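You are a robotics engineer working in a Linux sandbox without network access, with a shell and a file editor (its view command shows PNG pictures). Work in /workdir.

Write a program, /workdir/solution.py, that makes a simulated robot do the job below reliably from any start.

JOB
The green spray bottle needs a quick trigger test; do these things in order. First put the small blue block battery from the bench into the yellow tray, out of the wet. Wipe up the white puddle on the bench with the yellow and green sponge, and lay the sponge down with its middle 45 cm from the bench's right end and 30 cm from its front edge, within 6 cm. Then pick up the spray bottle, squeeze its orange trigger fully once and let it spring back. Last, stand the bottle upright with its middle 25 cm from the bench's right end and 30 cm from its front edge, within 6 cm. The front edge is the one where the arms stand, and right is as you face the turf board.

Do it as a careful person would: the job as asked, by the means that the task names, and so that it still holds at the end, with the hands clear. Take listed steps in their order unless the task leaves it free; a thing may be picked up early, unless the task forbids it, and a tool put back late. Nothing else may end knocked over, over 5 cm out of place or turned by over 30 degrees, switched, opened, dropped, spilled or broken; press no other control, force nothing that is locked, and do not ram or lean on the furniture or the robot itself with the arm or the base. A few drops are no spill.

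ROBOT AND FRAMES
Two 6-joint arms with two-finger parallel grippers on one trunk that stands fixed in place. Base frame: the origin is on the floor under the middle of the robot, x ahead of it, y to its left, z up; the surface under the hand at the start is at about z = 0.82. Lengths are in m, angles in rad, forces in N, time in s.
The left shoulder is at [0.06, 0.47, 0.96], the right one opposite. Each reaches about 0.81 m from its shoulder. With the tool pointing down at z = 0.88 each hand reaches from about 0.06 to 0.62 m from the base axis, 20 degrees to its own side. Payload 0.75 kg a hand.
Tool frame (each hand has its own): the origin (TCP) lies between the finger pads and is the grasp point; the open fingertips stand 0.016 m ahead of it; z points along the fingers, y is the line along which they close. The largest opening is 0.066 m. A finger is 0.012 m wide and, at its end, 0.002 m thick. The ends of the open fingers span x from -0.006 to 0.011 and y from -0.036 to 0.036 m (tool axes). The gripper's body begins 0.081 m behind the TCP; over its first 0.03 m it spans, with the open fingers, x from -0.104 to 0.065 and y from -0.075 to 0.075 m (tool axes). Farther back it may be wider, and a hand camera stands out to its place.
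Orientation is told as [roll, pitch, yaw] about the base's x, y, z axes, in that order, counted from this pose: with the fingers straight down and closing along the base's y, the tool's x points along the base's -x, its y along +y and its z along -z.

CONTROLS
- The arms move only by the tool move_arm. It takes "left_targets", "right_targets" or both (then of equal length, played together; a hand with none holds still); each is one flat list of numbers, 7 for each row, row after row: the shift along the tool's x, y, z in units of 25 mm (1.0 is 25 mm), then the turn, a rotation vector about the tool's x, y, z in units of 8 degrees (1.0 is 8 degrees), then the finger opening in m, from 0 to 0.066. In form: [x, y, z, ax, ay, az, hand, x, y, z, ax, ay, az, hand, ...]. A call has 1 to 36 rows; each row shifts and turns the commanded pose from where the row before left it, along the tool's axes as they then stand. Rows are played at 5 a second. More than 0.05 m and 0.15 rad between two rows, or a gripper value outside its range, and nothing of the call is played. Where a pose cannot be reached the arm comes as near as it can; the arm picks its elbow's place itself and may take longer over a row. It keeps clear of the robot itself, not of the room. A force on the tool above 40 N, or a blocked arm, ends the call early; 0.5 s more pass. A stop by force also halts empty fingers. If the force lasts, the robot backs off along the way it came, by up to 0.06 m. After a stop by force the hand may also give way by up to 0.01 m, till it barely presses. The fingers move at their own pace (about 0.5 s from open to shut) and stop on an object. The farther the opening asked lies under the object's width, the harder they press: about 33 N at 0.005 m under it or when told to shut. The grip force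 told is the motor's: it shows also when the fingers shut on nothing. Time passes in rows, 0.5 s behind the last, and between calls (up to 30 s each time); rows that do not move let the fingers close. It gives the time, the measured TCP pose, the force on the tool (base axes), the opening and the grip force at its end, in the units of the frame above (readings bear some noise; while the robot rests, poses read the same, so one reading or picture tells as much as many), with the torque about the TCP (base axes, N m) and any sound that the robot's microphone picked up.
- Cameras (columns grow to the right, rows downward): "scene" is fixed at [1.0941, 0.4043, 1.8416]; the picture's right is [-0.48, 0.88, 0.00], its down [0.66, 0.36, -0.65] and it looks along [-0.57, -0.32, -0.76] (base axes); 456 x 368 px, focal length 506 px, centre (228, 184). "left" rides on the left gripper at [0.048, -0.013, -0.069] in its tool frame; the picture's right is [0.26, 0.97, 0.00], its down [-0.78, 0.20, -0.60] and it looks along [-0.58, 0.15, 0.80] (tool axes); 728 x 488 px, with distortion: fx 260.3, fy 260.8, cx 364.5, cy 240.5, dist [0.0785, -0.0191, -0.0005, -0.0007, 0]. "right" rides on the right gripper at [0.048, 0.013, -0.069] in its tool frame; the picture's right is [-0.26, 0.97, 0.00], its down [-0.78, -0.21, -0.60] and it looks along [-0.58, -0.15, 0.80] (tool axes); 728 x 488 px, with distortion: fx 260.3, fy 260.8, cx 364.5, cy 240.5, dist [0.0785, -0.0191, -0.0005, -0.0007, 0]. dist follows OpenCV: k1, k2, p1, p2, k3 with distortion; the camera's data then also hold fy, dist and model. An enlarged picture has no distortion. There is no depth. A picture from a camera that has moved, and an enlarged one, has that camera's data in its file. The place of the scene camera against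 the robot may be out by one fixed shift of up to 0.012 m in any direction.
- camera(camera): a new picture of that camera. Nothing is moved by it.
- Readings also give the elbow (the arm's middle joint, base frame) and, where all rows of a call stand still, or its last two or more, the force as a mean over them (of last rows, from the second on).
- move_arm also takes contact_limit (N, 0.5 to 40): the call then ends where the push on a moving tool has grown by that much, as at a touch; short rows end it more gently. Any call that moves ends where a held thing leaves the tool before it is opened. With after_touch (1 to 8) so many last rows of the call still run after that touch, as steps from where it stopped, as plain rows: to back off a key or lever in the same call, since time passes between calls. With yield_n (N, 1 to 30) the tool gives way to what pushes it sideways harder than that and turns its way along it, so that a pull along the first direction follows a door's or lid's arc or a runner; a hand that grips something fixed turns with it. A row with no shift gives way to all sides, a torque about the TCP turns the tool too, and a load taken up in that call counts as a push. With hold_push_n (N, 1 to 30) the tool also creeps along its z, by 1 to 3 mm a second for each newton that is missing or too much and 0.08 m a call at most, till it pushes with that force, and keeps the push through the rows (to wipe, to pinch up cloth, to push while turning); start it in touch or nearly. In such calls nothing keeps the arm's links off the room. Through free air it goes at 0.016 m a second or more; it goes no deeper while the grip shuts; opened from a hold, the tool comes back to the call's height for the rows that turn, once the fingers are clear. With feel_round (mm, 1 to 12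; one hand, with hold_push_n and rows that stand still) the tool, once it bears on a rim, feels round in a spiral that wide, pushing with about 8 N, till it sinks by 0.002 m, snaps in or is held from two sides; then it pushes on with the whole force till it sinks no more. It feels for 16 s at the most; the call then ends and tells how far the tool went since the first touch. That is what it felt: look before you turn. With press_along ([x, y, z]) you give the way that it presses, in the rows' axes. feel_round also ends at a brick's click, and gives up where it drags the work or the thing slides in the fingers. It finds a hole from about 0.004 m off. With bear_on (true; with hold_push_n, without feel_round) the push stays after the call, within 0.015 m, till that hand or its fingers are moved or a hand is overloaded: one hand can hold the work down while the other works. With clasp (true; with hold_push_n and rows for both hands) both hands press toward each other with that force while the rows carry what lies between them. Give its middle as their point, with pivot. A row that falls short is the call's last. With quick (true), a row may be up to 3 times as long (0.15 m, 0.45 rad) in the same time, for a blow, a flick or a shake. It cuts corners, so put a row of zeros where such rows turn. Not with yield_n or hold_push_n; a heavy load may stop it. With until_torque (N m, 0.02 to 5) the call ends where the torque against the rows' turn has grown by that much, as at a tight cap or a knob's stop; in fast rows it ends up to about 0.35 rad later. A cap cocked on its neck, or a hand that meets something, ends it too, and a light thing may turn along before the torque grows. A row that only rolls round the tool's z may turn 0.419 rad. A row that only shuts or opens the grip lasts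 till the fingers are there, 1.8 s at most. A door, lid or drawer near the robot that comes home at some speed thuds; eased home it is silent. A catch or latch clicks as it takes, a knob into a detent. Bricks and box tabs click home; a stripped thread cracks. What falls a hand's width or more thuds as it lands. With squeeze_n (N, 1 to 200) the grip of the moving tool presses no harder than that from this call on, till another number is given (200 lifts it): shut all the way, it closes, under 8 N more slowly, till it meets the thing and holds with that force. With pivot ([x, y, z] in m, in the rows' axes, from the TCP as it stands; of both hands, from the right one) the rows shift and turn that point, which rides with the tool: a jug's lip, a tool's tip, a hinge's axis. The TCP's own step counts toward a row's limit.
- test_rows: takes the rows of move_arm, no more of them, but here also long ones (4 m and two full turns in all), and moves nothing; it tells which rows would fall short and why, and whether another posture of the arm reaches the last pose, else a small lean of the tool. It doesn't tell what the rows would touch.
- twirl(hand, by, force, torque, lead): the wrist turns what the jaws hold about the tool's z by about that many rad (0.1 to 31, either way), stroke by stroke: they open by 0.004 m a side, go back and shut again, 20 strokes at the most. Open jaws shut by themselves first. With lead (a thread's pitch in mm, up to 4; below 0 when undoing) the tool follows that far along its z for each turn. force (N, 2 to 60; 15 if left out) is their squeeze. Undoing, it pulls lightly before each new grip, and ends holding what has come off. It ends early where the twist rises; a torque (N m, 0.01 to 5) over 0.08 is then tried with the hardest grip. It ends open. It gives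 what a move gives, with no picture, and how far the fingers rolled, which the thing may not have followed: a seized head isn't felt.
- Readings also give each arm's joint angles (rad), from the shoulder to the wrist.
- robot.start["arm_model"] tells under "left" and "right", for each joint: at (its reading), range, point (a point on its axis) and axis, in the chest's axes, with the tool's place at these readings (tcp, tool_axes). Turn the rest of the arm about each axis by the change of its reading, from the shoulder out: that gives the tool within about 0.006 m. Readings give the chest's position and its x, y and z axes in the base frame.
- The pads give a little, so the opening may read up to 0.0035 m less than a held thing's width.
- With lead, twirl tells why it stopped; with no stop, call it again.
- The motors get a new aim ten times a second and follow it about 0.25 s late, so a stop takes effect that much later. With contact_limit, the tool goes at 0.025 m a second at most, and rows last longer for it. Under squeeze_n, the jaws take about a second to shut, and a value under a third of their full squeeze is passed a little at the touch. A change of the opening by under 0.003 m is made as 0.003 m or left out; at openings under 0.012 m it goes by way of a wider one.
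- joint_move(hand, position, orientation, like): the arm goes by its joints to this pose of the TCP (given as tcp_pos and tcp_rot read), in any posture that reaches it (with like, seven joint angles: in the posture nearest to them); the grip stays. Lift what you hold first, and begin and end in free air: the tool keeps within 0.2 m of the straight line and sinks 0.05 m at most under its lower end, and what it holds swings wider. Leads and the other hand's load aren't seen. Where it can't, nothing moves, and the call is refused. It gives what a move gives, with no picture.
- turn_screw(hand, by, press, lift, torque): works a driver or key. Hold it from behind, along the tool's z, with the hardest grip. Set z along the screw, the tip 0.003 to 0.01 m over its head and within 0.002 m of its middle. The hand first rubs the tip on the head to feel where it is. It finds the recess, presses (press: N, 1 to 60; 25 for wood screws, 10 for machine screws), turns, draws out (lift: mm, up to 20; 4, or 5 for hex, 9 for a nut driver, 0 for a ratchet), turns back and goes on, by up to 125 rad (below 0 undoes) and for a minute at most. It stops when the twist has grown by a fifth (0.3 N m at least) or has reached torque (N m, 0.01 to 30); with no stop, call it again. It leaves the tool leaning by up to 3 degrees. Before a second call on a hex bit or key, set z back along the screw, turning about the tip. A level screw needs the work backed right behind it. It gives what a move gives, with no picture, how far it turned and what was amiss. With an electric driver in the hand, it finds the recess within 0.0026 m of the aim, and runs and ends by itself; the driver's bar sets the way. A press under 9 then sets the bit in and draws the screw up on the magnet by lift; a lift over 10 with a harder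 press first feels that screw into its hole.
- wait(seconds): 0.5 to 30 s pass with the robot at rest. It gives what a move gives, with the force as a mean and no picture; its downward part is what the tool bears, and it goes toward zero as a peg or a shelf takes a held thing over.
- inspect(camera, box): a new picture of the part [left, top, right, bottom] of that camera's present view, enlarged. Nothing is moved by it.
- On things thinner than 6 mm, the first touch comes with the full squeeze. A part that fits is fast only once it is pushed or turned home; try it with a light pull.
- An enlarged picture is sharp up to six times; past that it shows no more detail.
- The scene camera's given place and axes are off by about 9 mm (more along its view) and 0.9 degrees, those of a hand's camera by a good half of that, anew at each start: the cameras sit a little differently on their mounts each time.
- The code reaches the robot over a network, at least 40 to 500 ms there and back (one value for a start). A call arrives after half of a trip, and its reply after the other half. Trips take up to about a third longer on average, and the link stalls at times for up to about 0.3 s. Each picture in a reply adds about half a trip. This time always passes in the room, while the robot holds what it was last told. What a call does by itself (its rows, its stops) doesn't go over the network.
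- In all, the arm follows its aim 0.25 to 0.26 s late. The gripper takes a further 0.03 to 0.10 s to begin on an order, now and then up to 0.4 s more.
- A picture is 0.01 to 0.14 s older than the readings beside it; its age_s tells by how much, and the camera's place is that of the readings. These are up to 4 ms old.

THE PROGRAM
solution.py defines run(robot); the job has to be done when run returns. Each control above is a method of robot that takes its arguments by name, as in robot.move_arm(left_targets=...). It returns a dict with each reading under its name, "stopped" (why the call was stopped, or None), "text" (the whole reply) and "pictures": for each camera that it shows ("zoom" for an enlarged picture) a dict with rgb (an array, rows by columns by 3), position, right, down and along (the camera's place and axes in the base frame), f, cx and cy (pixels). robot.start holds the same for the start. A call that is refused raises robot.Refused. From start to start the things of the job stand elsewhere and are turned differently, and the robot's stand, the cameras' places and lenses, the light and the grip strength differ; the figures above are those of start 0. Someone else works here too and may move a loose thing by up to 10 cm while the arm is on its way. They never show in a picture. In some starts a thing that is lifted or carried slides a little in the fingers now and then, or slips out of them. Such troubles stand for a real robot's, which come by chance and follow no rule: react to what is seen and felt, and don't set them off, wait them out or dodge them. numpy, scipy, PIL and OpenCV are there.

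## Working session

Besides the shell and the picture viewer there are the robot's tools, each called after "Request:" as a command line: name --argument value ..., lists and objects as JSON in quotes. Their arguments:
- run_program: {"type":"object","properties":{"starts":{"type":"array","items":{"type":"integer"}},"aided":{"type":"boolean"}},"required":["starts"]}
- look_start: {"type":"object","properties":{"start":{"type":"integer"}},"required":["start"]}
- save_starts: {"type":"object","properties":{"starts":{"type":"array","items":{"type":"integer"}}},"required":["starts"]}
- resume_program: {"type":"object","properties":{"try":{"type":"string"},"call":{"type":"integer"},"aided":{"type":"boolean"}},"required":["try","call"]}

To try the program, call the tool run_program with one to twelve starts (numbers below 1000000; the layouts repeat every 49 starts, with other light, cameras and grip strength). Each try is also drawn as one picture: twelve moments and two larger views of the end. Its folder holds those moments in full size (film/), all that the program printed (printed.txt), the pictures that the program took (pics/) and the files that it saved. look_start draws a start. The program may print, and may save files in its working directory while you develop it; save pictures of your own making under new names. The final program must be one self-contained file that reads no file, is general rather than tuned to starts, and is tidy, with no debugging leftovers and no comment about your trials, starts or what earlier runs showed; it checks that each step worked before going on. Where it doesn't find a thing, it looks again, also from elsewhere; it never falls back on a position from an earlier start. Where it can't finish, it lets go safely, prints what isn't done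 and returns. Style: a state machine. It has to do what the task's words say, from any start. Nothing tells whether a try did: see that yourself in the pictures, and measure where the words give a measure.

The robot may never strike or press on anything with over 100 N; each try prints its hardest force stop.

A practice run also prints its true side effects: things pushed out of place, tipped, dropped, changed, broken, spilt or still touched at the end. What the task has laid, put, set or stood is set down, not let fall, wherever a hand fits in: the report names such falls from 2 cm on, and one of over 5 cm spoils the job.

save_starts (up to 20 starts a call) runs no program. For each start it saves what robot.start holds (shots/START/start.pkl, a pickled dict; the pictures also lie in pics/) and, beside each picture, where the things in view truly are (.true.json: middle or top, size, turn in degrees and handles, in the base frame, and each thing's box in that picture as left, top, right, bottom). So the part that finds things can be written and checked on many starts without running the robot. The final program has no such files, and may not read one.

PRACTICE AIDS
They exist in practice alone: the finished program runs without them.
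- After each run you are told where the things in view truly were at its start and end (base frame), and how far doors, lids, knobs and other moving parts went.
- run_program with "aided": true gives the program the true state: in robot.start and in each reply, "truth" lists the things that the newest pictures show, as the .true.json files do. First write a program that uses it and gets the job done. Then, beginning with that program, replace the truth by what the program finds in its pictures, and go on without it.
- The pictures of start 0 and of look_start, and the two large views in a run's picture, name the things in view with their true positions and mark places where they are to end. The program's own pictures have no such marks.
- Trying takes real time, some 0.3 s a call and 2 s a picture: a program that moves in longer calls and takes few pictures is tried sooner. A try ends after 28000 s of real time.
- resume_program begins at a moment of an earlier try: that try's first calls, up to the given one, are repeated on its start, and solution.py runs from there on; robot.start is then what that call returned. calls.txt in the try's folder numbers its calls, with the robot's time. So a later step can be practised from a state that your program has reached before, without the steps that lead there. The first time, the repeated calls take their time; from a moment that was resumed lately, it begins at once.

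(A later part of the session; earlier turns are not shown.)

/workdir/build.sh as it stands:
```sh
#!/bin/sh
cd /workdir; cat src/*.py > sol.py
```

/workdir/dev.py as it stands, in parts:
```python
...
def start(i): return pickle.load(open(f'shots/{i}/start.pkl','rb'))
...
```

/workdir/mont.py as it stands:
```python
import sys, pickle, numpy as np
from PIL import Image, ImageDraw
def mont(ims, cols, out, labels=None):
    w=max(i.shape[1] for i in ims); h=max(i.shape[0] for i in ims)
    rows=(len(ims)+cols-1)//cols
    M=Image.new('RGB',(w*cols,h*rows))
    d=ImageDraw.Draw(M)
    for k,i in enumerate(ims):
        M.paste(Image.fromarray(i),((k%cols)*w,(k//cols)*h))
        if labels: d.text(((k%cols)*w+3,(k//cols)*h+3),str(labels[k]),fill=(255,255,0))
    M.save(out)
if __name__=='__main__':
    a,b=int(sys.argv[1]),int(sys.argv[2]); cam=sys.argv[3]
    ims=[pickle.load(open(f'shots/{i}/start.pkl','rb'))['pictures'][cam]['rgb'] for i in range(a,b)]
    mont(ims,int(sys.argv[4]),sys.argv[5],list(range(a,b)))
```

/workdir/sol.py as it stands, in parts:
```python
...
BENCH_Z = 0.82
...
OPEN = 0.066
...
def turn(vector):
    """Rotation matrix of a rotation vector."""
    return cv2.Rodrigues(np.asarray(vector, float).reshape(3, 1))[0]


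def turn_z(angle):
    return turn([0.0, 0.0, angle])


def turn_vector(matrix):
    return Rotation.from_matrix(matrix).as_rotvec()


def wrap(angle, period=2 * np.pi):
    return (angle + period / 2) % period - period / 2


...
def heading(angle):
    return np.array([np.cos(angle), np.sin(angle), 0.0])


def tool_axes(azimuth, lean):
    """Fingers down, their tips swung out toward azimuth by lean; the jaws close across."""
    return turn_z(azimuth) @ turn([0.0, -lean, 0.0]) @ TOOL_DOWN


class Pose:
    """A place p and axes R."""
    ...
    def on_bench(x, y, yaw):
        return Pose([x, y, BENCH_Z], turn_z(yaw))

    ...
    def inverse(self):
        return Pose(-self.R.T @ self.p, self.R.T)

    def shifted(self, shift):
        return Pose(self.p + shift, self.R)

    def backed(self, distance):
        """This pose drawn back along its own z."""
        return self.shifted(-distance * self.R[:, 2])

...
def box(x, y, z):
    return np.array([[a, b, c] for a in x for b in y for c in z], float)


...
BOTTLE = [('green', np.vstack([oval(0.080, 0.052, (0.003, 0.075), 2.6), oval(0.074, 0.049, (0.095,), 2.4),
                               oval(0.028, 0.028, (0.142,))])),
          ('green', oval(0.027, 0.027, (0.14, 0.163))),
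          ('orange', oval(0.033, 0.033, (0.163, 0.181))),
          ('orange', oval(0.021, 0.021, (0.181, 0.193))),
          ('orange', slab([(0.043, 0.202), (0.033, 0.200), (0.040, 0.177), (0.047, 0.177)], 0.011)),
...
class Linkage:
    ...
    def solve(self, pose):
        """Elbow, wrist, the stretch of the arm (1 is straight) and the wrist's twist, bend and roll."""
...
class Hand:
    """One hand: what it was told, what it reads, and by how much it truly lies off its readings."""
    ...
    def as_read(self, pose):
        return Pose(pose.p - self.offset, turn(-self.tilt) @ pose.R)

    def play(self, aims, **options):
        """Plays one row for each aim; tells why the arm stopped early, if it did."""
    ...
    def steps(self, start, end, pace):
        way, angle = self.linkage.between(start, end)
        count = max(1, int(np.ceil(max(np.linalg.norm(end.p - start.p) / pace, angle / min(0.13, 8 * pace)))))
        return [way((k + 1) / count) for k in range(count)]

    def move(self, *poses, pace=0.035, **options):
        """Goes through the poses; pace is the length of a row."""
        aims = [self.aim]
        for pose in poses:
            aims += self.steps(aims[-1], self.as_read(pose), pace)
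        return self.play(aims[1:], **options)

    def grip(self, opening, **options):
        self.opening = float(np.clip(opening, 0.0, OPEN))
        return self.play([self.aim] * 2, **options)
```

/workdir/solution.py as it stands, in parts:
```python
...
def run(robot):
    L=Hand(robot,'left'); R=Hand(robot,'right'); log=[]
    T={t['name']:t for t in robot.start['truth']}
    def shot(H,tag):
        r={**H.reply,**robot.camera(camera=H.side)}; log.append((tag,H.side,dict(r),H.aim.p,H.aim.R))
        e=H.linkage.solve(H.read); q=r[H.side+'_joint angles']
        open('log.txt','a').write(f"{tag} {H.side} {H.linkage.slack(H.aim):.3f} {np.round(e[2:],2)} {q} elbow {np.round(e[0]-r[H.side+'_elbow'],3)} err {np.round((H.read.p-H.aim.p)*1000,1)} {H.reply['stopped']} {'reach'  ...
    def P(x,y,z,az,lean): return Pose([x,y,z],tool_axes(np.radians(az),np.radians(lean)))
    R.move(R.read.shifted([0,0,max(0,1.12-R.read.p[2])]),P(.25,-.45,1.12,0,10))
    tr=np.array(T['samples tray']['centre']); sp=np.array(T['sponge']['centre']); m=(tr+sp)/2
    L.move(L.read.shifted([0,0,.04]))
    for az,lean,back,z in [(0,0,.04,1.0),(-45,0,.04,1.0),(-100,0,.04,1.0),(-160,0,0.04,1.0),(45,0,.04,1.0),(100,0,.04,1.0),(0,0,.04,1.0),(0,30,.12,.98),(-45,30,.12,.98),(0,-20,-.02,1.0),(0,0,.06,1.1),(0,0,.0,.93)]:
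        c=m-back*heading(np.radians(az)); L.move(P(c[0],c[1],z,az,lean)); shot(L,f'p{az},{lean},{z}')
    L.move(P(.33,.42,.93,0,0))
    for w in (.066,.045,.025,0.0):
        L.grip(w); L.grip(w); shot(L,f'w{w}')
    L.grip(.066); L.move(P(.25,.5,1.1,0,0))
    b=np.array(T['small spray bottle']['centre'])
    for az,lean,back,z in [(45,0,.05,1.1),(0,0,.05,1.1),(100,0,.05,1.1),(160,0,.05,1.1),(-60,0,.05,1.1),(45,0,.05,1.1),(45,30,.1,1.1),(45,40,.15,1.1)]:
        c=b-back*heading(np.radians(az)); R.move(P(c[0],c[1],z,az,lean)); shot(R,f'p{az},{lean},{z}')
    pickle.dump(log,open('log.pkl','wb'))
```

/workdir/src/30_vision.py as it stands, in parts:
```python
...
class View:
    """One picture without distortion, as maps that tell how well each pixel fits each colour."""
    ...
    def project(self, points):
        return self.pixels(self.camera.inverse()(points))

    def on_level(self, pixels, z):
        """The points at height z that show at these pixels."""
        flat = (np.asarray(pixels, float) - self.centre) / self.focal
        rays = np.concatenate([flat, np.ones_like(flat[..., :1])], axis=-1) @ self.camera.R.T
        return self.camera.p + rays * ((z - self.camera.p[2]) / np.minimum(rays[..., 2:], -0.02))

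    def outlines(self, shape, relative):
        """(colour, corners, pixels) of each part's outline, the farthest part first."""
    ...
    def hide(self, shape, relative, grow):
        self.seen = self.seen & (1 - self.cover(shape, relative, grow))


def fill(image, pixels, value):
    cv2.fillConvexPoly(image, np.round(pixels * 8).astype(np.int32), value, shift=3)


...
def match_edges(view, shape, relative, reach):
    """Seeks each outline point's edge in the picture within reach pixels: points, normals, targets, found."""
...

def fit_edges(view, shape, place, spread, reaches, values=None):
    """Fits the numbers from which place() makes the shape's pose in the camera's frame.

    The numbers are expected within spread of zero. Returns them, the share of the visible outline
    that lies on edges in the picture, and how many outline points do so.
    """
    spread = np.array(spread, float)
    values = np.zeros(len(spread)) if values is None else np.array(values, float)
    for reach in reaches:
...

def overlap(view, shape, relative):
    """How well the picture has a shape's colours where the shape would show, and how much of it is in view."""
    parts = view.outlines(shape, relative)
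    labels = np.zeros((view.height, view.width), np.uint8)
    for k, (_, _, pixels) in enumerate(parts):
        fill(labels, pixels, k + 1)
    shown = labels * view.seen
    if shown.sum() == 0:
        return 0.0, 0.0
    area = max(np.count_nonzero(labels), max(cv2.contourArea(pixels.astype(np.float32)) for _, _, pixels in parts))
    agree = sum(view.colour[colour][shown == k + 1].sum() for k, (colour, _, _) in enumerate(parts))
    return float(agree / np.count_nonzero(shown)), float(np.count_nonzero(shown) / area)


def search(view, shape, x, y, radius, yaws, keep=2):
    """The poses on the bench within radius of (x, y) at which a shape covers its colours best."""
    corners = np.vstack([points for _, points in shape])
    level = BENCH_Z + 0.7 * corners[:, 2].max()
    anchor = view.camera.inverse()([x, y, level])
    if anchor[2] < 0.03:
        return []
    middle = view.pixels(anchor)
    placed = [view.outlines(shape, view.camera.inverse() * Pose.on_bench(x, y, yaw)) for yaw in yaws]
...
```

View /workdir/v/z.png

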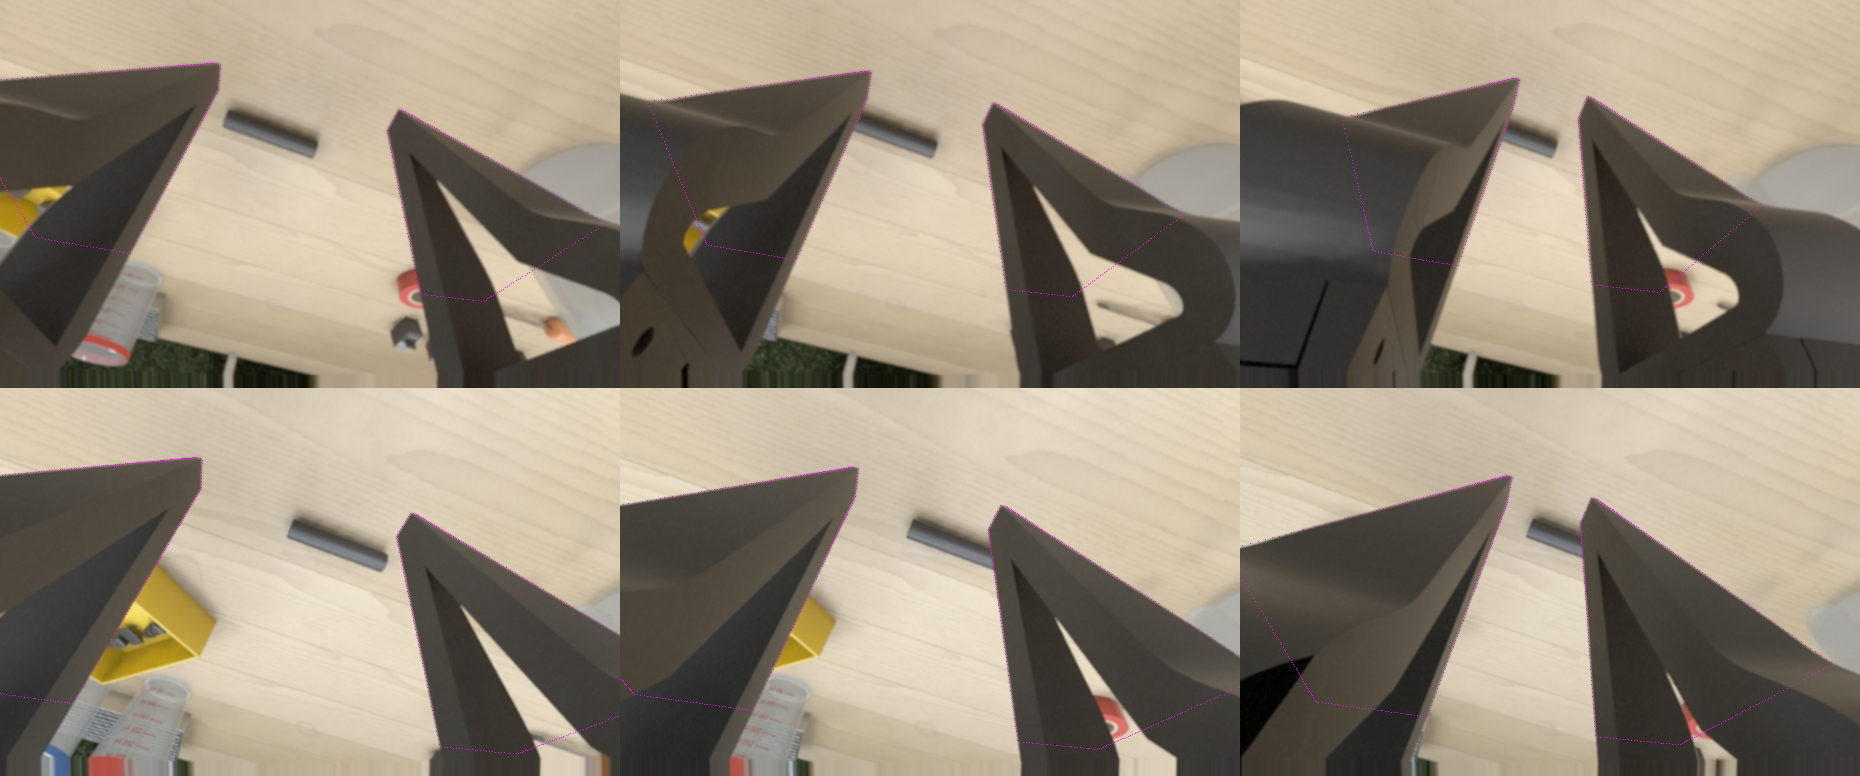

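```bash
cd /workdir; python3 - <<'E'
s=open('/workdir/src/20_shapes.py').read()
a=s.index('BLADE =')
s=s[:a]+'''# A finger, in the tool's frame, with its pad at y = 0.
BLADE = np.vstack([box((-0.0025, 0.0074), (0.0001, 0.0019), (0.0176,)), box((-0.0211, 0.0217), (0.0052,), (-0.035,)),
                   box((-0.02, 0.0181), (0.0249,), (-0.035,))])
FINGER_ROOT = np.vstack([BLADE[4:], box((-0.028, 0.028), (0.006, 0.027), (-0.046, -0.058)),
                         box((-0.02, 0.02), (0.008, 0.027), (-0.078,))])


def fingers(opening, parts=(BLADE, FINGER_ROOT)):
    """The two fingers as a shape in the tool's frame."""
    return [('dark', (part + [0, opening / 2, 0]) * [1, side, 1]) for side in (1, -1) for part in parts]
'''
open('/workdir/src/20_shapes.py','w').write(s)

s=open('/workdir/src/30_vision.py').read()
a=s.index('def fit_edges'); b=s.index('def overlap'); c=s.index('def search')
s=s[:a]+'''def fit_edges(sights, spread, reaches):
    """Fits numbers, expected within spread of zero, so that outlines lie on the pictures' edges.

    Each sight is (view, shape, which, place): place() makes the shape's pose in that camera's frame
    from the numbers with the indices in which.
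    """
    spread = np.array(spread, float)
    values = np.zeros(len(spread))
    for reach in reaches:
        all_slopes, all_misses = [np.zeros((0, len(values)))], [np.zeros(0)]
        for view, shape, which, place in sights:
            own = values[which]
            points, normals, targets, found = match_edges(view, shape, place(own), reach)
            points, normals, targets = points[found], normals[found], targets[found]
            misses = [((view.pixels(place(own + nudge)(points)) - targets) * normals).sum(axis=1)
                      for nudge in np.vstack([0 * own, 1e-5 * np.eye(len(own))])]
            slopes = np.zeros((len(points), len(values)))
            slopes[:, which] = (np.array(misses[1:]) - misses[0]).T / 1e-5
            all_slopes.append(slopes)
            all_misses.append(misses[0])
        slopes, miss = np.vstack(all_slopes), np.concatenate(all_misses)
        step = np.zeros(len(values))
        for width in (0.6 * reach, 0.4 * reach, 0.25 * reach, 0.25 * reach):
            weights = 0.3 / (1 + ((miss + slopes @ step) / max(width, 1.0)) ** 2) ** 2 / max(1.0, reach / 4) ** 2
            normal = slopes.T @ (slopes * weights[:, None]) + np.diag(spread ** -2)
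            step = -np.linalg.solve(normal, slopes.T @ (weights * miss) + values / spread ** 2)
        values = values + step
    return values


def fit_one(view, shape, place, spread, reaches):
    return fit_edges([(view, shape, np.arange(len(spread)), place)], spread, reaches)


def edge_support(view, shape, relative):
    """The share of a shape's visible outline that lies on edges of the picture, and the points that do."""
    points, normals, targets, found = match_edges(view, shape, relative, 4)
    good = found & (np.abs(((view.pixels(relative(points)) - targets) * normals).sum(axis=1)) < 2.5)
    return float(good.sum() / max(len(good), 1)), int(good.sum())


'''+s[b:c]+'''def slide(view, shape, poses, anchor, radius):
    """Slides each pose's outline over the picture, by up to radius at the anchor point.

    Gives (score, pose, the pixel to which the anchor went) for each, the best first.
    """
    relative = view.camera.inverse()
    depth = relative(anchor)[2]
    placed = [view.outlines(shape, relative * pose) for pose in poses]
    if depth < 0.03 or not all(placed):
        return []
    middle = view.project(anchor)
    pixels = np.vstack([part[2] for parts in placed for part in parts])
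    low, high = np.maximum(pixels.min(axis=0), middle - 400), np.minimum(pixels.max(axis=0), middle + 400)
    scale = min(1.0, 80 / (high - low).max())
    margin = int(min(radius / depth, 1.0) * view.focal[0] * scale) + 1
    size = np.ceil((high - low) * scale).astype(int) + 1
    crop = np.array([[scale, 0, margin - low[0] * scale], [0, scale, margin - low[1] * scale]])
    votes = {colour: cv2.warpAffine((2 * view.colour[colour] - 1) * view.seen * (3 if colour == 'orange' else 1),
                                    crop, tuple(size + 2 * margin))
             for colour in dict(shape)}
    found = []
    for pose, parts in zip(poses, placed):
        labels = np.zeros(size[::-1], np.uint8)
        for colour, _, outline in parts:
            fill(labels, (outline - low) * scale, list(votes).index(colour) + 1)
        score = sum(cv2.matchTemplate(vote, (labels == k + 1).astype(np.float32), cv2.TM_CCORR)
                    for k, vote in enumerate(votes.values()))
        _, best, _, at = cv2.minMaxLoc(score)
        if best > 0:
            found.append((best, pose, middle + (np.array(at) - margin) / scale))
    return sorted(found, key=lambda item: -item[0])


def search_bench(view, shape, spot, radius, yaws):
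    """The two poses on the bench near a spot at which a shape best covers its colours."""
    level = BENCH_Z + 0.7 * max(corners[:, 2].max() for _, corners in shape)
    chosen = []
    for _, pose, pixel in slide(view, shape, [Pose.on_bench(spot[0], spot[1], yaw) for yaw in yaws],
                                np.array([spot[0], spot[1], level]), radius):
        if len(chosen) < 2 and all(abs(wrap(pose.yaw - other.yaw)) > 0.6 for other in chosen):
            chosen.append(Pose.on_bench(*view.on_level(pixel, level)[:2], pose.yaw))
    return chosen


def nudged(pose, values):
    """A pose shifted by the first three values and turned about its place by the last three."""
    return Pose(pose.p + values[:3], turn(values[3:6]) @ pose.R)
'''
open('/workdir/src/30_vision.py','w').write(s)

s=open('/workdir/src/40_arm.py').read()
s+='''
    def settle(self, pose, tolerance=0.0015, tries=4, pace=0.012):
        """Goes to a pose, aiming off by as much as the soft joints trail behind."""
        wanted = self.as_read(pose)
        for _ in range(tries):
            read = self.read
            trail = np.clip(self.aim.p - read.p, -0.02, 0.02)
            twist = np.clip(turn_vector(self.aim.R @ read.R.T), -0.04, 0.04)
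            stopped = self.play(self.steps(self.aim, Pose(wanted.p + trail, turn(twist) @ wanted.R), pace))
            if stopped or np.linalg.norm(self.read.p - wanted.p) < tolerance:
                return stopped
        return None

    def picture(self):
        return self.robot.camera(camera=self.side)['pictures'][self.side]

    def look(self):
        """A new view from this hand's camera, with the fingers masked out."""
        view = View(self.picture(), self.wood)
        self.wood = view.wood
        view.camera = self.pose * self.mount
        view.hide(fingers(self.width), self.mount.inverse(), 3)
        return view

    def find_mount(self):
        """Sees from the fingers' outlines where the camera truly sits on the hand."""
        view, given = View(self.picture(), self.wood), self.mount
        view.hide(fingers(self.width, [FINGER_ROOT]), given.inverse(), 30)
        blades = fingers(self.width, [BLADE])

        def place(values):
            return nudged(given, values).inverse()

        values = fit_one(view, blades, place, [0.005] * 3 + [0.005] * 3, (35, 25, 16, 10, 6, 4, 4))
        share, count = edge_support(view, blades, place(values))
        if share > 0.7 and count > 100:
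            self.mount = nudged(given, values)
            return True
        return False
'''
open('/workdir/src/40_arm.py','w').write(s)
E
./build.sh
cat > harness.py <<'E'

# ======== development harness
import pickle as _pk, time as _tm
_LOG=[]
def note(*a): open('log.txt','a').write(' '.join(str(np.round(x,4)) if isinstance(x,(np.ndarray,float)) else str(x) for x in a)+'\n')
class _Rec:
    def __init__(s,r): s._r=r; s.start=r.start; s.Refused=r.Refused; s._keep('start',{},r.start)
    def _keep(s,name,kw,rep):
        rep=dict(rep); rep['pictures']={k:{**p,'rgb':cv2.imencode('.png',np.ascontiguousarray(p['rgb']))[1]} for k,p in rep.get('pictures',{}).items()}
        _LOG.append((name,kw,rep))
    def __getattr__(s,name):
        def call(**kw):
            rep=getattr(s._r,name)(**kw); s._keep(name,kw,rep)
            if name!='camera' and name!='inspect':
                h='left' if 'left_targets' in kw or kw.get('hand')=='left' else 'right'
                extra=[l for l in rep['text'].split('\n') if not l.startswith(('left_','right_','time','chest')) and 'joints allow' not in l]
                note(f'  #{len(_LOG)-1}',rep['time'],h[0],len(kw.get(h+'_targets',[]))//7,{k:v for k,v in kw.items() if 'targets' not in k} or '',rep[h+'_tcp_pos'],'F',rep[h+'_ft_force'],'w',rep[h+'_grip_width'],rep[h+'_gripper_force'],extra or '')
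            else: note(f'  #{len(_LOG)-1}',name,kw)
            return rep
        return call
_run=run
def run(robot):
    try: _run(_Rec(robot))
    finally: _pk.dump(_LOG,open('rec.pkl','wb')); note('cpu',_tm.process_time())
E
cat > body.py <<'E'

def P(x,y,z,az,lean): return Pose([x,y,z],tool_axes(np.radians(az),np.radians(lean)))
def locate(H,shape,guess,radius,yaws,tilt=0.03):
    v=H.look(); best=None; tool=H.pose
    for pose in search_bench(v,shape,guess.p,radius,yaws):
        def parts(x): return nudged(tool,np.array([0,0,x[3],x[4],x[5],0])),Pose.on_bench(pose.p[0]+x[0],pose.p[1]+x[1],pose.yaw+x[2])
        def place(x):
            t,o=parts(x); return (t*H.mount).inverse()*o
        x=fit_one(v,shape,place,[.02,.02,.3,.005,tilt,tilt],(20,14,10,6,4,4))
        sc=edge_support(v,shape,place(x))
        if best is None or sc[1]>best[0][1]: best=(sc,x,parts(x)[1])
    sc,x,o=best; H.offset[2]+=x[3]; H.tilt=turn_vector(turn([x[4],x[5],0])@turn(H.tilt))
    note('locate',sc,o.p,np.degrees(o.yaw),'dz',H.offset[2],'tilt',np.degrees(H.tilt))
    return o
def held(H,guess,radius):
    v=H.look(); anchor=guess([0,0,.17])
    f=slide(v,BOTTLE,[guess],anchor,radius)
    d=v.camera.inverse()(anchor)[2]; pt=v.camera(np.r_[(f[0][2]-v.centre)/v.focal,1]*d)
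    at=Pose(pt,guess.R); off=Pose([0,0,-.17],np.eye(3))
    place=lambda x: v.camera.inverse()*nudged(at,x)*off
    x=fit_one(v,BOTTLE,place,[.01]*3+[.06]*3,(20,14,10,6,4,4))
    o=nudged(at,x)*off
    note('held',edge_support(v,BOTTLE,place(x)),'moved',(o([0,0,.17])-anchor)*1000,np.degrees(turn_vector(o.R@guess.R.T)),'in tool',H.pose.inverse()(o([0.0145,0,.16]))*1000)
    import pickle; pickle.dump((place(x).p,place(x).R),open(f'rel{len(_LOG)-1}.pkl','wb'))
    return o
def run(robot):
    L=Hand(robot,'left'); R=Hand(robot,'right')
    T={t['name']:t for t in robot.start['truth']}; t=T['small spray bottle']
    yaw=np.radians(t['yaw']+180); c=np.array(t['centre'])-.0095*heading(yaw); B=Pose.on_bench(c[0],c[1],yaw)
    R.move(R.read.shifted([0,0,max(0,1.12-R.read.p[2])]))
    L.move(L.read.shifted([0,0,.03]),P(.3,.4,1.0,-20,0)); note(L.find_mount(),L.mount.p)
    G=Pose([0,0,.207],tool_axes(0,np.radians(30))).backed(.008)
    R.move((B*G).backed(.09)); note(R.find_mount(),R.mount.p)
    B=locate(R,BOTTLE,B,.04,yaw+np.radians([-15,0,15]),.05)
    R.settle((B*G).backed(.05),tries=1)
    B=locate(R,BOTTLE,B,.02,[B.yaw])
    R.settle((B*G),tries=3); note('err',(R.pose.p-(B*G).p)*1000)
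    B=locate(R,BOTTLE,B,.02,[B.yaw])
    R.grip(0.0); R.grip(0.0); R.picture()
    G=B.inverse()*R.pose
    R.settle((B*G).shifted([0,0,.045]),tries=2,tolerance=.004); R.picture()
    S=Pose([.39,-.04,.865],turn_z(np.radians(28)))
    R.settle(S*G,tries=2,tolerance=.004,pace=.02); R.picture()
    B=R.pose*G.inverse()
    PIN=Pose([.0155,0,.1625],tool_axes(-np.pi/2,np.pi/2)).backed(.004)
    w=(B*PIN).backed(.12)
    L.move(Pose(w.p+[0,0,0],w.R)); note('joints',L.reply['left_joint angles'])
    B=held(L,B,.04)
    for back in (.07,.045,.028):
        L.settle((B*PIN).backed(back),tries=1); note('err',L.pose.R.T@(L.pose.p-(B*PIN).backed(back).p)*1000)
        B=held(L,B,.01)
    robot.inspect(camera='left',box=[200,100,528,320])
    L.settle((B*PIN).backed(.028),tries=2); note('err',L.pose.R.T@(L.pose.p-(B*PIN).backed(.028).p)*1000)
    L.settle((B*PIN),tries=1,pace=.006); note('err',L.pose.R.T@(L.pose.p-(B*PIN).p)*1000)
    B=held(L,B,.01)
    L.grip(0.0); L.grip(0.0); L.picture(); robot.camera(camera='scene')
    L.grip(OPEN); L.grip(OPEN); B=held(L,B,.01)
    L.settle(L.pose.backed(.05),tries=1); L.move(L.pose.backed(.08))
    R.picture()
    R.settle(R.pose.shifted([0,0,-.045]),tries=1,pace=.006); R.grip(OPEN); R.move(R.pose.backed(.06))
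E
cat sol.py body.py harness.py > solution.py
```

```text
(no output)
```

Request:
run_program --starts '[4]' --aided true

```text
start 4: the program ran to its end; ended at 50 s after 47 calls; force stops 0; side effects: sponge was laid on the spill, not wiped over it; picture: runs/008_start4/film.png
truly, at the start (base frame, m): block battery middle [0.509, 0.033, 0.828], turned 29.0 degrees; samples tray middle [0.566, 0.203, 0.84], turned -117.0 degrees; sponge middle [0.325, 0.137, 0.836]; bench top top [0.615, 0.32, 0.82], turned -90.0 degrees; small spray bottle trigger middle [0.322, -0.219, 1.0], turned to -0.0 degrees (shut 0.0, open 20.0); small spray bottle middle [0.291, -0.223, 0.932], turned -173.0 degrees; barbed tee middle [0.533, 0.189, 0.831], turned -117.0 degrees; barbed end stop middle [0.574, 0.155, 0.831], turned -127.0 degrees; barbed elbow middle [0.563, 0.247, 0.831], turned -117.0 degrees; pipe offcut middle [0.406, 0.4, 0.828], turned -90.0 degrees; barbed joiner middle [0.608, 0.215, 0.831], turned -109.0 degrees; catch cup middle [0.721, 0.09, 0.868], turned -90.0 degrees
truly, at the end (base frame, m): block battery middle [0.509, 0.033, 0.828], turned 29.0 degrees; samples tray middle [0.566, 0.203, 0.84], turned -117.0 degrees; sponge middle [0.325, 0.137, 0.836]; small spray bottle trigger middle [0.418, -0.01, 1.0], turned to -0.0 degrees (shut 0.0, open 20.0); small spray bottle middle [0.392, -0.026, 0.932], turned -149.0 degrees; barbed tee middle [0.533, 0.189, 0.831], turned -117.0 degrees; pipe offcut middle [0.406, 0.4, 0.828], turned -90.0 degrees; barbed elbow middle [0.563, 0.247, 0.831], turned -117.0 degrees; barbed end stop middle [0.574, 0.155, 0.831], turned -127.0 degrees; barbed joiner middle [0.608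, 0.215, 0.831], turned -109.0 degrees; sprinkler cap with the brown nozzle middle [0.731, -0.085, 0.946], turned -90.0 degrees; sprinkler cap with the green nozzle middle [0.736, -0.015, 0.911], turned -90.0 degrees; sprinkler riser with the brown nozzle middle [0.731, -0.085, 0.9], slid to -0.0 (shut 0.0, open 0.08); filter head middle [0.726, -0.18, 0.917], turned -90.0 degrees; tall pop-up sprinkler middle [0.731, -0.085, 0.88], turned -90.0 degrees; sprinkler riser with the green nozzle middle [0.736, -0.015, 0.882], slid to -0.0 (shut 0.0, open 0.045)
truly, parts that move: small spray bottle trigger turns from 0 (shut) to 20 (open) degrees: -0 at the start, -0 to -0 on the way, -0 at the end; sprinkler riser with the brown nozzle slides from 0 (shut) to 80 (open) mm: -0 at the start, -0 to -0 on the way, -0 at the end; sprinkler riser with the green nozzle slides from 0 (shut) to 45 (open) mm: -0 at the start, -0 to -0 on the way, -0 at the end
```

```bash
cd /workdir; grep -v camera runs/008_start4/log.txt | cut -c1-230; cat > pics.py <<'E'
import sys,glob
from mont import *
import cv2
run=sys.argv[1]; sel=sys.argv[2].split(',') if len(sys.argv)>2 and sys.argv[2]!='all' else None
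k=float(sys.argv[3]) if len(sys.argv)>3 else .6; cols=int(sys.argv[4]) if len(sys.argv)>4 else 4
F=sorted(glob.glob(f'runs/{run}/pics/*.png'))
if sel: F=[f for f in F if str(int(f.split('/')[-1][:3])) in sel]
ims=[cv2.resize(np.array(Image.open(f).convert('RGB')),None,fx=k,fy=k,interpolation=cv2.INTER_AREA) for f in F]
mont(ims,cols,'v/z.png',[f.split('/')[-1][:-4] for f in F])
E
python3 pics.py 008_start4 $(ls runs/008_start4/pics/*.png | sed 's/.*\///; s/_.*//; s/^0*//' | tail -n +5 | tr '\n' ',') 0.55 4
```

```text
  #1 1.0 r 1  [0.2614, -0.1257, 1.1206] F [-8.1, -16.1, -12.4] w 0.066 0.0 
  #2 3.7 l 10  [0.3013, 0.3968, 0.9994] F [11.7, -4.1, 3.5] w 0.066 0.1 
True [ 0.0457 -0.0136 -0.0682]
  #4 5.8 r 5  [0.2344, -0.225, 1.1108] F [4.4, 11.7, 8.5] w 0.066 0.1 
True [ 0.0483  0.0073 -0.068 ]
locate (0.8826530612244898, 173) [ 0.2943 -0.2327  0.82  ] 4.7989 dz 0.001 tilt [ 0.4391 -2.3744  0.    ]
  #7 8.2 r 4  [0.2636, -0.2386, 1.079] F [1.8, 7.7, 7.6] w 0.066 0.1 
locate (0.8048780487804879, 165) [ 0.2922 -0.2314  0.82  ] 4.9361 dz -0.0014 tilt [ 5.0540e-01 -3.4618e+00  2.8000e-03]
  #9 10.4 r 5  [0.2876, -0.2341, 1.0407] F [-0.4, 1.6, 6.3] w 0.066 0.1 
  #10 11.3 r 1  [0.2886, -0.2323, 1.0338] F [-0.3, -0.4, 5.0] w 0.066 0.0 
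  #11 12.2 r 1  [0.2885, -0.2318, 1.0334] F [-1.5, -3.0, 1.7] w 0.066 0.0 
err [ 0.2435 -0.0928 -1.968 ]
locate (0.8366533864541833, 210) [ 0.2905 -0.2302  0.82  ] 4.3361 dz 0.0011 tilt [ 1.4324 -3.6187 -0.0245]
  #13 14.0 r 2  [0.2883, -0.2314, 1.0334] F [-2.4, -5.5, 0.1] w 0.0237 33.1 
  #14 15.1 r 2  [0.2883, -0.2314, 1.0334] F [-2.1, -5.3, 0.2] w 0.0237 33.1 
  #16 17.0 r 4  [0.2864, -0.2322, 1.0656] F [-3.6, -4.5, -15.2] w 0.0237 33.2 
  #17 18.2 r 2  [0.2887, -0.2295, 1.0755] F [1.9, -1.9, -15.4] w 0.0237 32.9 
  #19 21.5 r 11  [0.3884, -0.0448, 1.0857] F [-14.2, -20.1, -16.1] w 0.0237 32.7 
  #20 22.4 r 1  [0.3898, -0.0421, 1.0781] F [-14.1, -21.8, -17.3] w 0.0237 33.2 
  #22 26.0 l 18  [0.3303, 0.1886, 1.0254] F [1.6, 2.6, 6.2] w 0.066 0.0 ["left hand out of reach, approached as far as the arm can: row 12 (row 12: the arm can't take that pose from this posture; short by 0.005 m and 0.017 rad)"]
joints [0.787, -0.36, 0.0, 2.4, 0.531, 0.068, -0.559]
held (0.7285714285714285, 102) moved [-27.3006  -4.3276 -30.6707] [ 6.9132 -3.0484 -0.4646] in tool [ -74.8324 -116.903   186.0623]
  #24 27.6 l 7  [0.3308, 0.1814, 1.0097] F [-7.4, 8.1, -0.2] w 0.066 0.0 ["left hand out of reach, approached as far as the arm can: row 2 (row 2: the arm can't take that pose from this posture; short by 0.007 m and 0.017 rad)"]
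err [  60.8847   91.619  -106.8482]
held (0.7647058823529411, 91) moved [-2.4557 -0.9059  2.3726] [-0.5339 -0.0032 -0.0698] in tool [ -92.7581 -112.4843  169.8702]
  #26 28.9 l 3  [0.3314, 0.1795, 1.0083] F [-7.8, 8.1, -0.6] w 0.066 0.1 ["left hand out of reach, approached as far as the arm can: row 1 (row 1: the arm can't take that pose from this posture; short by 0.006 m and 0.0 rad)"]
err [  73.6683   98.3041 -124.8646]
held (0.7416666666666667, 89) moved [-1.3618 -0.0264  1.1072] [-0.3261 -0.1188 -0.0656] in tool [ -93.8952 -111.5929  166.834 ]
  #28 30.4 l 2  [0.3331, 0.1776, 1.0066] F [-7.4, 8.1, 0.3] w 0.066 0.0 ["left hand out of reach, approached as far as the arm can: row 1 (row 1: the arm can't take that pose from this posture; short by 0.006 m and 0.0 rad)"]
err [  82.0586  103.5727 -134.8841]
held (0.7416666666666667, 89) moved [ 0.0197 -7.0976  6.5603] [ 1.2349 -0.0302 -1.7109] in tool [-103.1015 -116.4557  164.5904]
  #31 32.1 l 1  [0.3384, 0.1709, 1.0075] F [-9.5, 6.7, -0.2] w 0.066 0.2 
  #32 33.1 l 1  [0.3401, 0.1691, 1.0094] F [-9.1, 5.6, -1.6] w 0.066 0.0 
err [  84.395   103.0738 -130.6652]
  #33 35.0 l 5  [0.3562, 0.1529, 0.9959] F [-6.8, 9.8, 0.5] w 0.066 0.1 
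err [  97.6579  111.2414 -127.672 ]
held (0.6916666666666667, 83) moved [-0.0135 -1.8632  5.4482] [ 1.1015  0.4979 -1.0337] in tool [-102.5224 -114.0231  130.5225]
  #35 36.9 l 2  [0.3574, 0.1523, 0.9959] F [-5.3, 6.3, 0.0] w 0.0 22.5 
  #36 38.0 l 2  [0.3575, 0.1522, 0.996] F [-4.7, 5.2, -0.1] w 0.0 22.6 
  #39 40.3 l 2  [0.3573, 0.1523, 0.9956] F [-6.0, 7.3, -0.1] w 0.0658 0.0 
  #40 41.4 l 2  [0.3575, 0.1521, 0.9958] F [-5.4, 6.0, 0.1] w 0.0658 0.1 
held (0.6923076923076923, 81) moved [ 0.8624  0.1847 -0.0104] [-0.0294  0.2268 -0.2945] in tool [-101.7589 -113.7783  129.8862]
  #42 42.8 l 20  [0.3574, 0.1523, 0.9953] F [0.9, -4.0, -0.7] w 0.0658 0.0 ["left hand out of reach, approached as far as the arm can: row 1 (row 1: the arm can't take that pose from this posture; short by 0.009 m and 0.017 rad)"]
  #43 44.2 l 2  [0.3224, 0.1885, 1.0042] F [9.5, -8.8, -1.2] w 0.0658 0.0 
  #45 46.9 r 8  [0.3911, -0.0379, 1.0322] F [10.7, 16.8, 10.1] w 0.0239 32.6 
  #46 49.1 r 2  [0.3912, -0.038, 1.0324] F [0.2, 0.8, 0.1] w 0.066 0.0 
  #47 50.2 r 2  [0.3652, -0.0523, 1.0642] F [0.2, -1.0, -8.7] w 0.066 0.1 
cpu 1.6108
```

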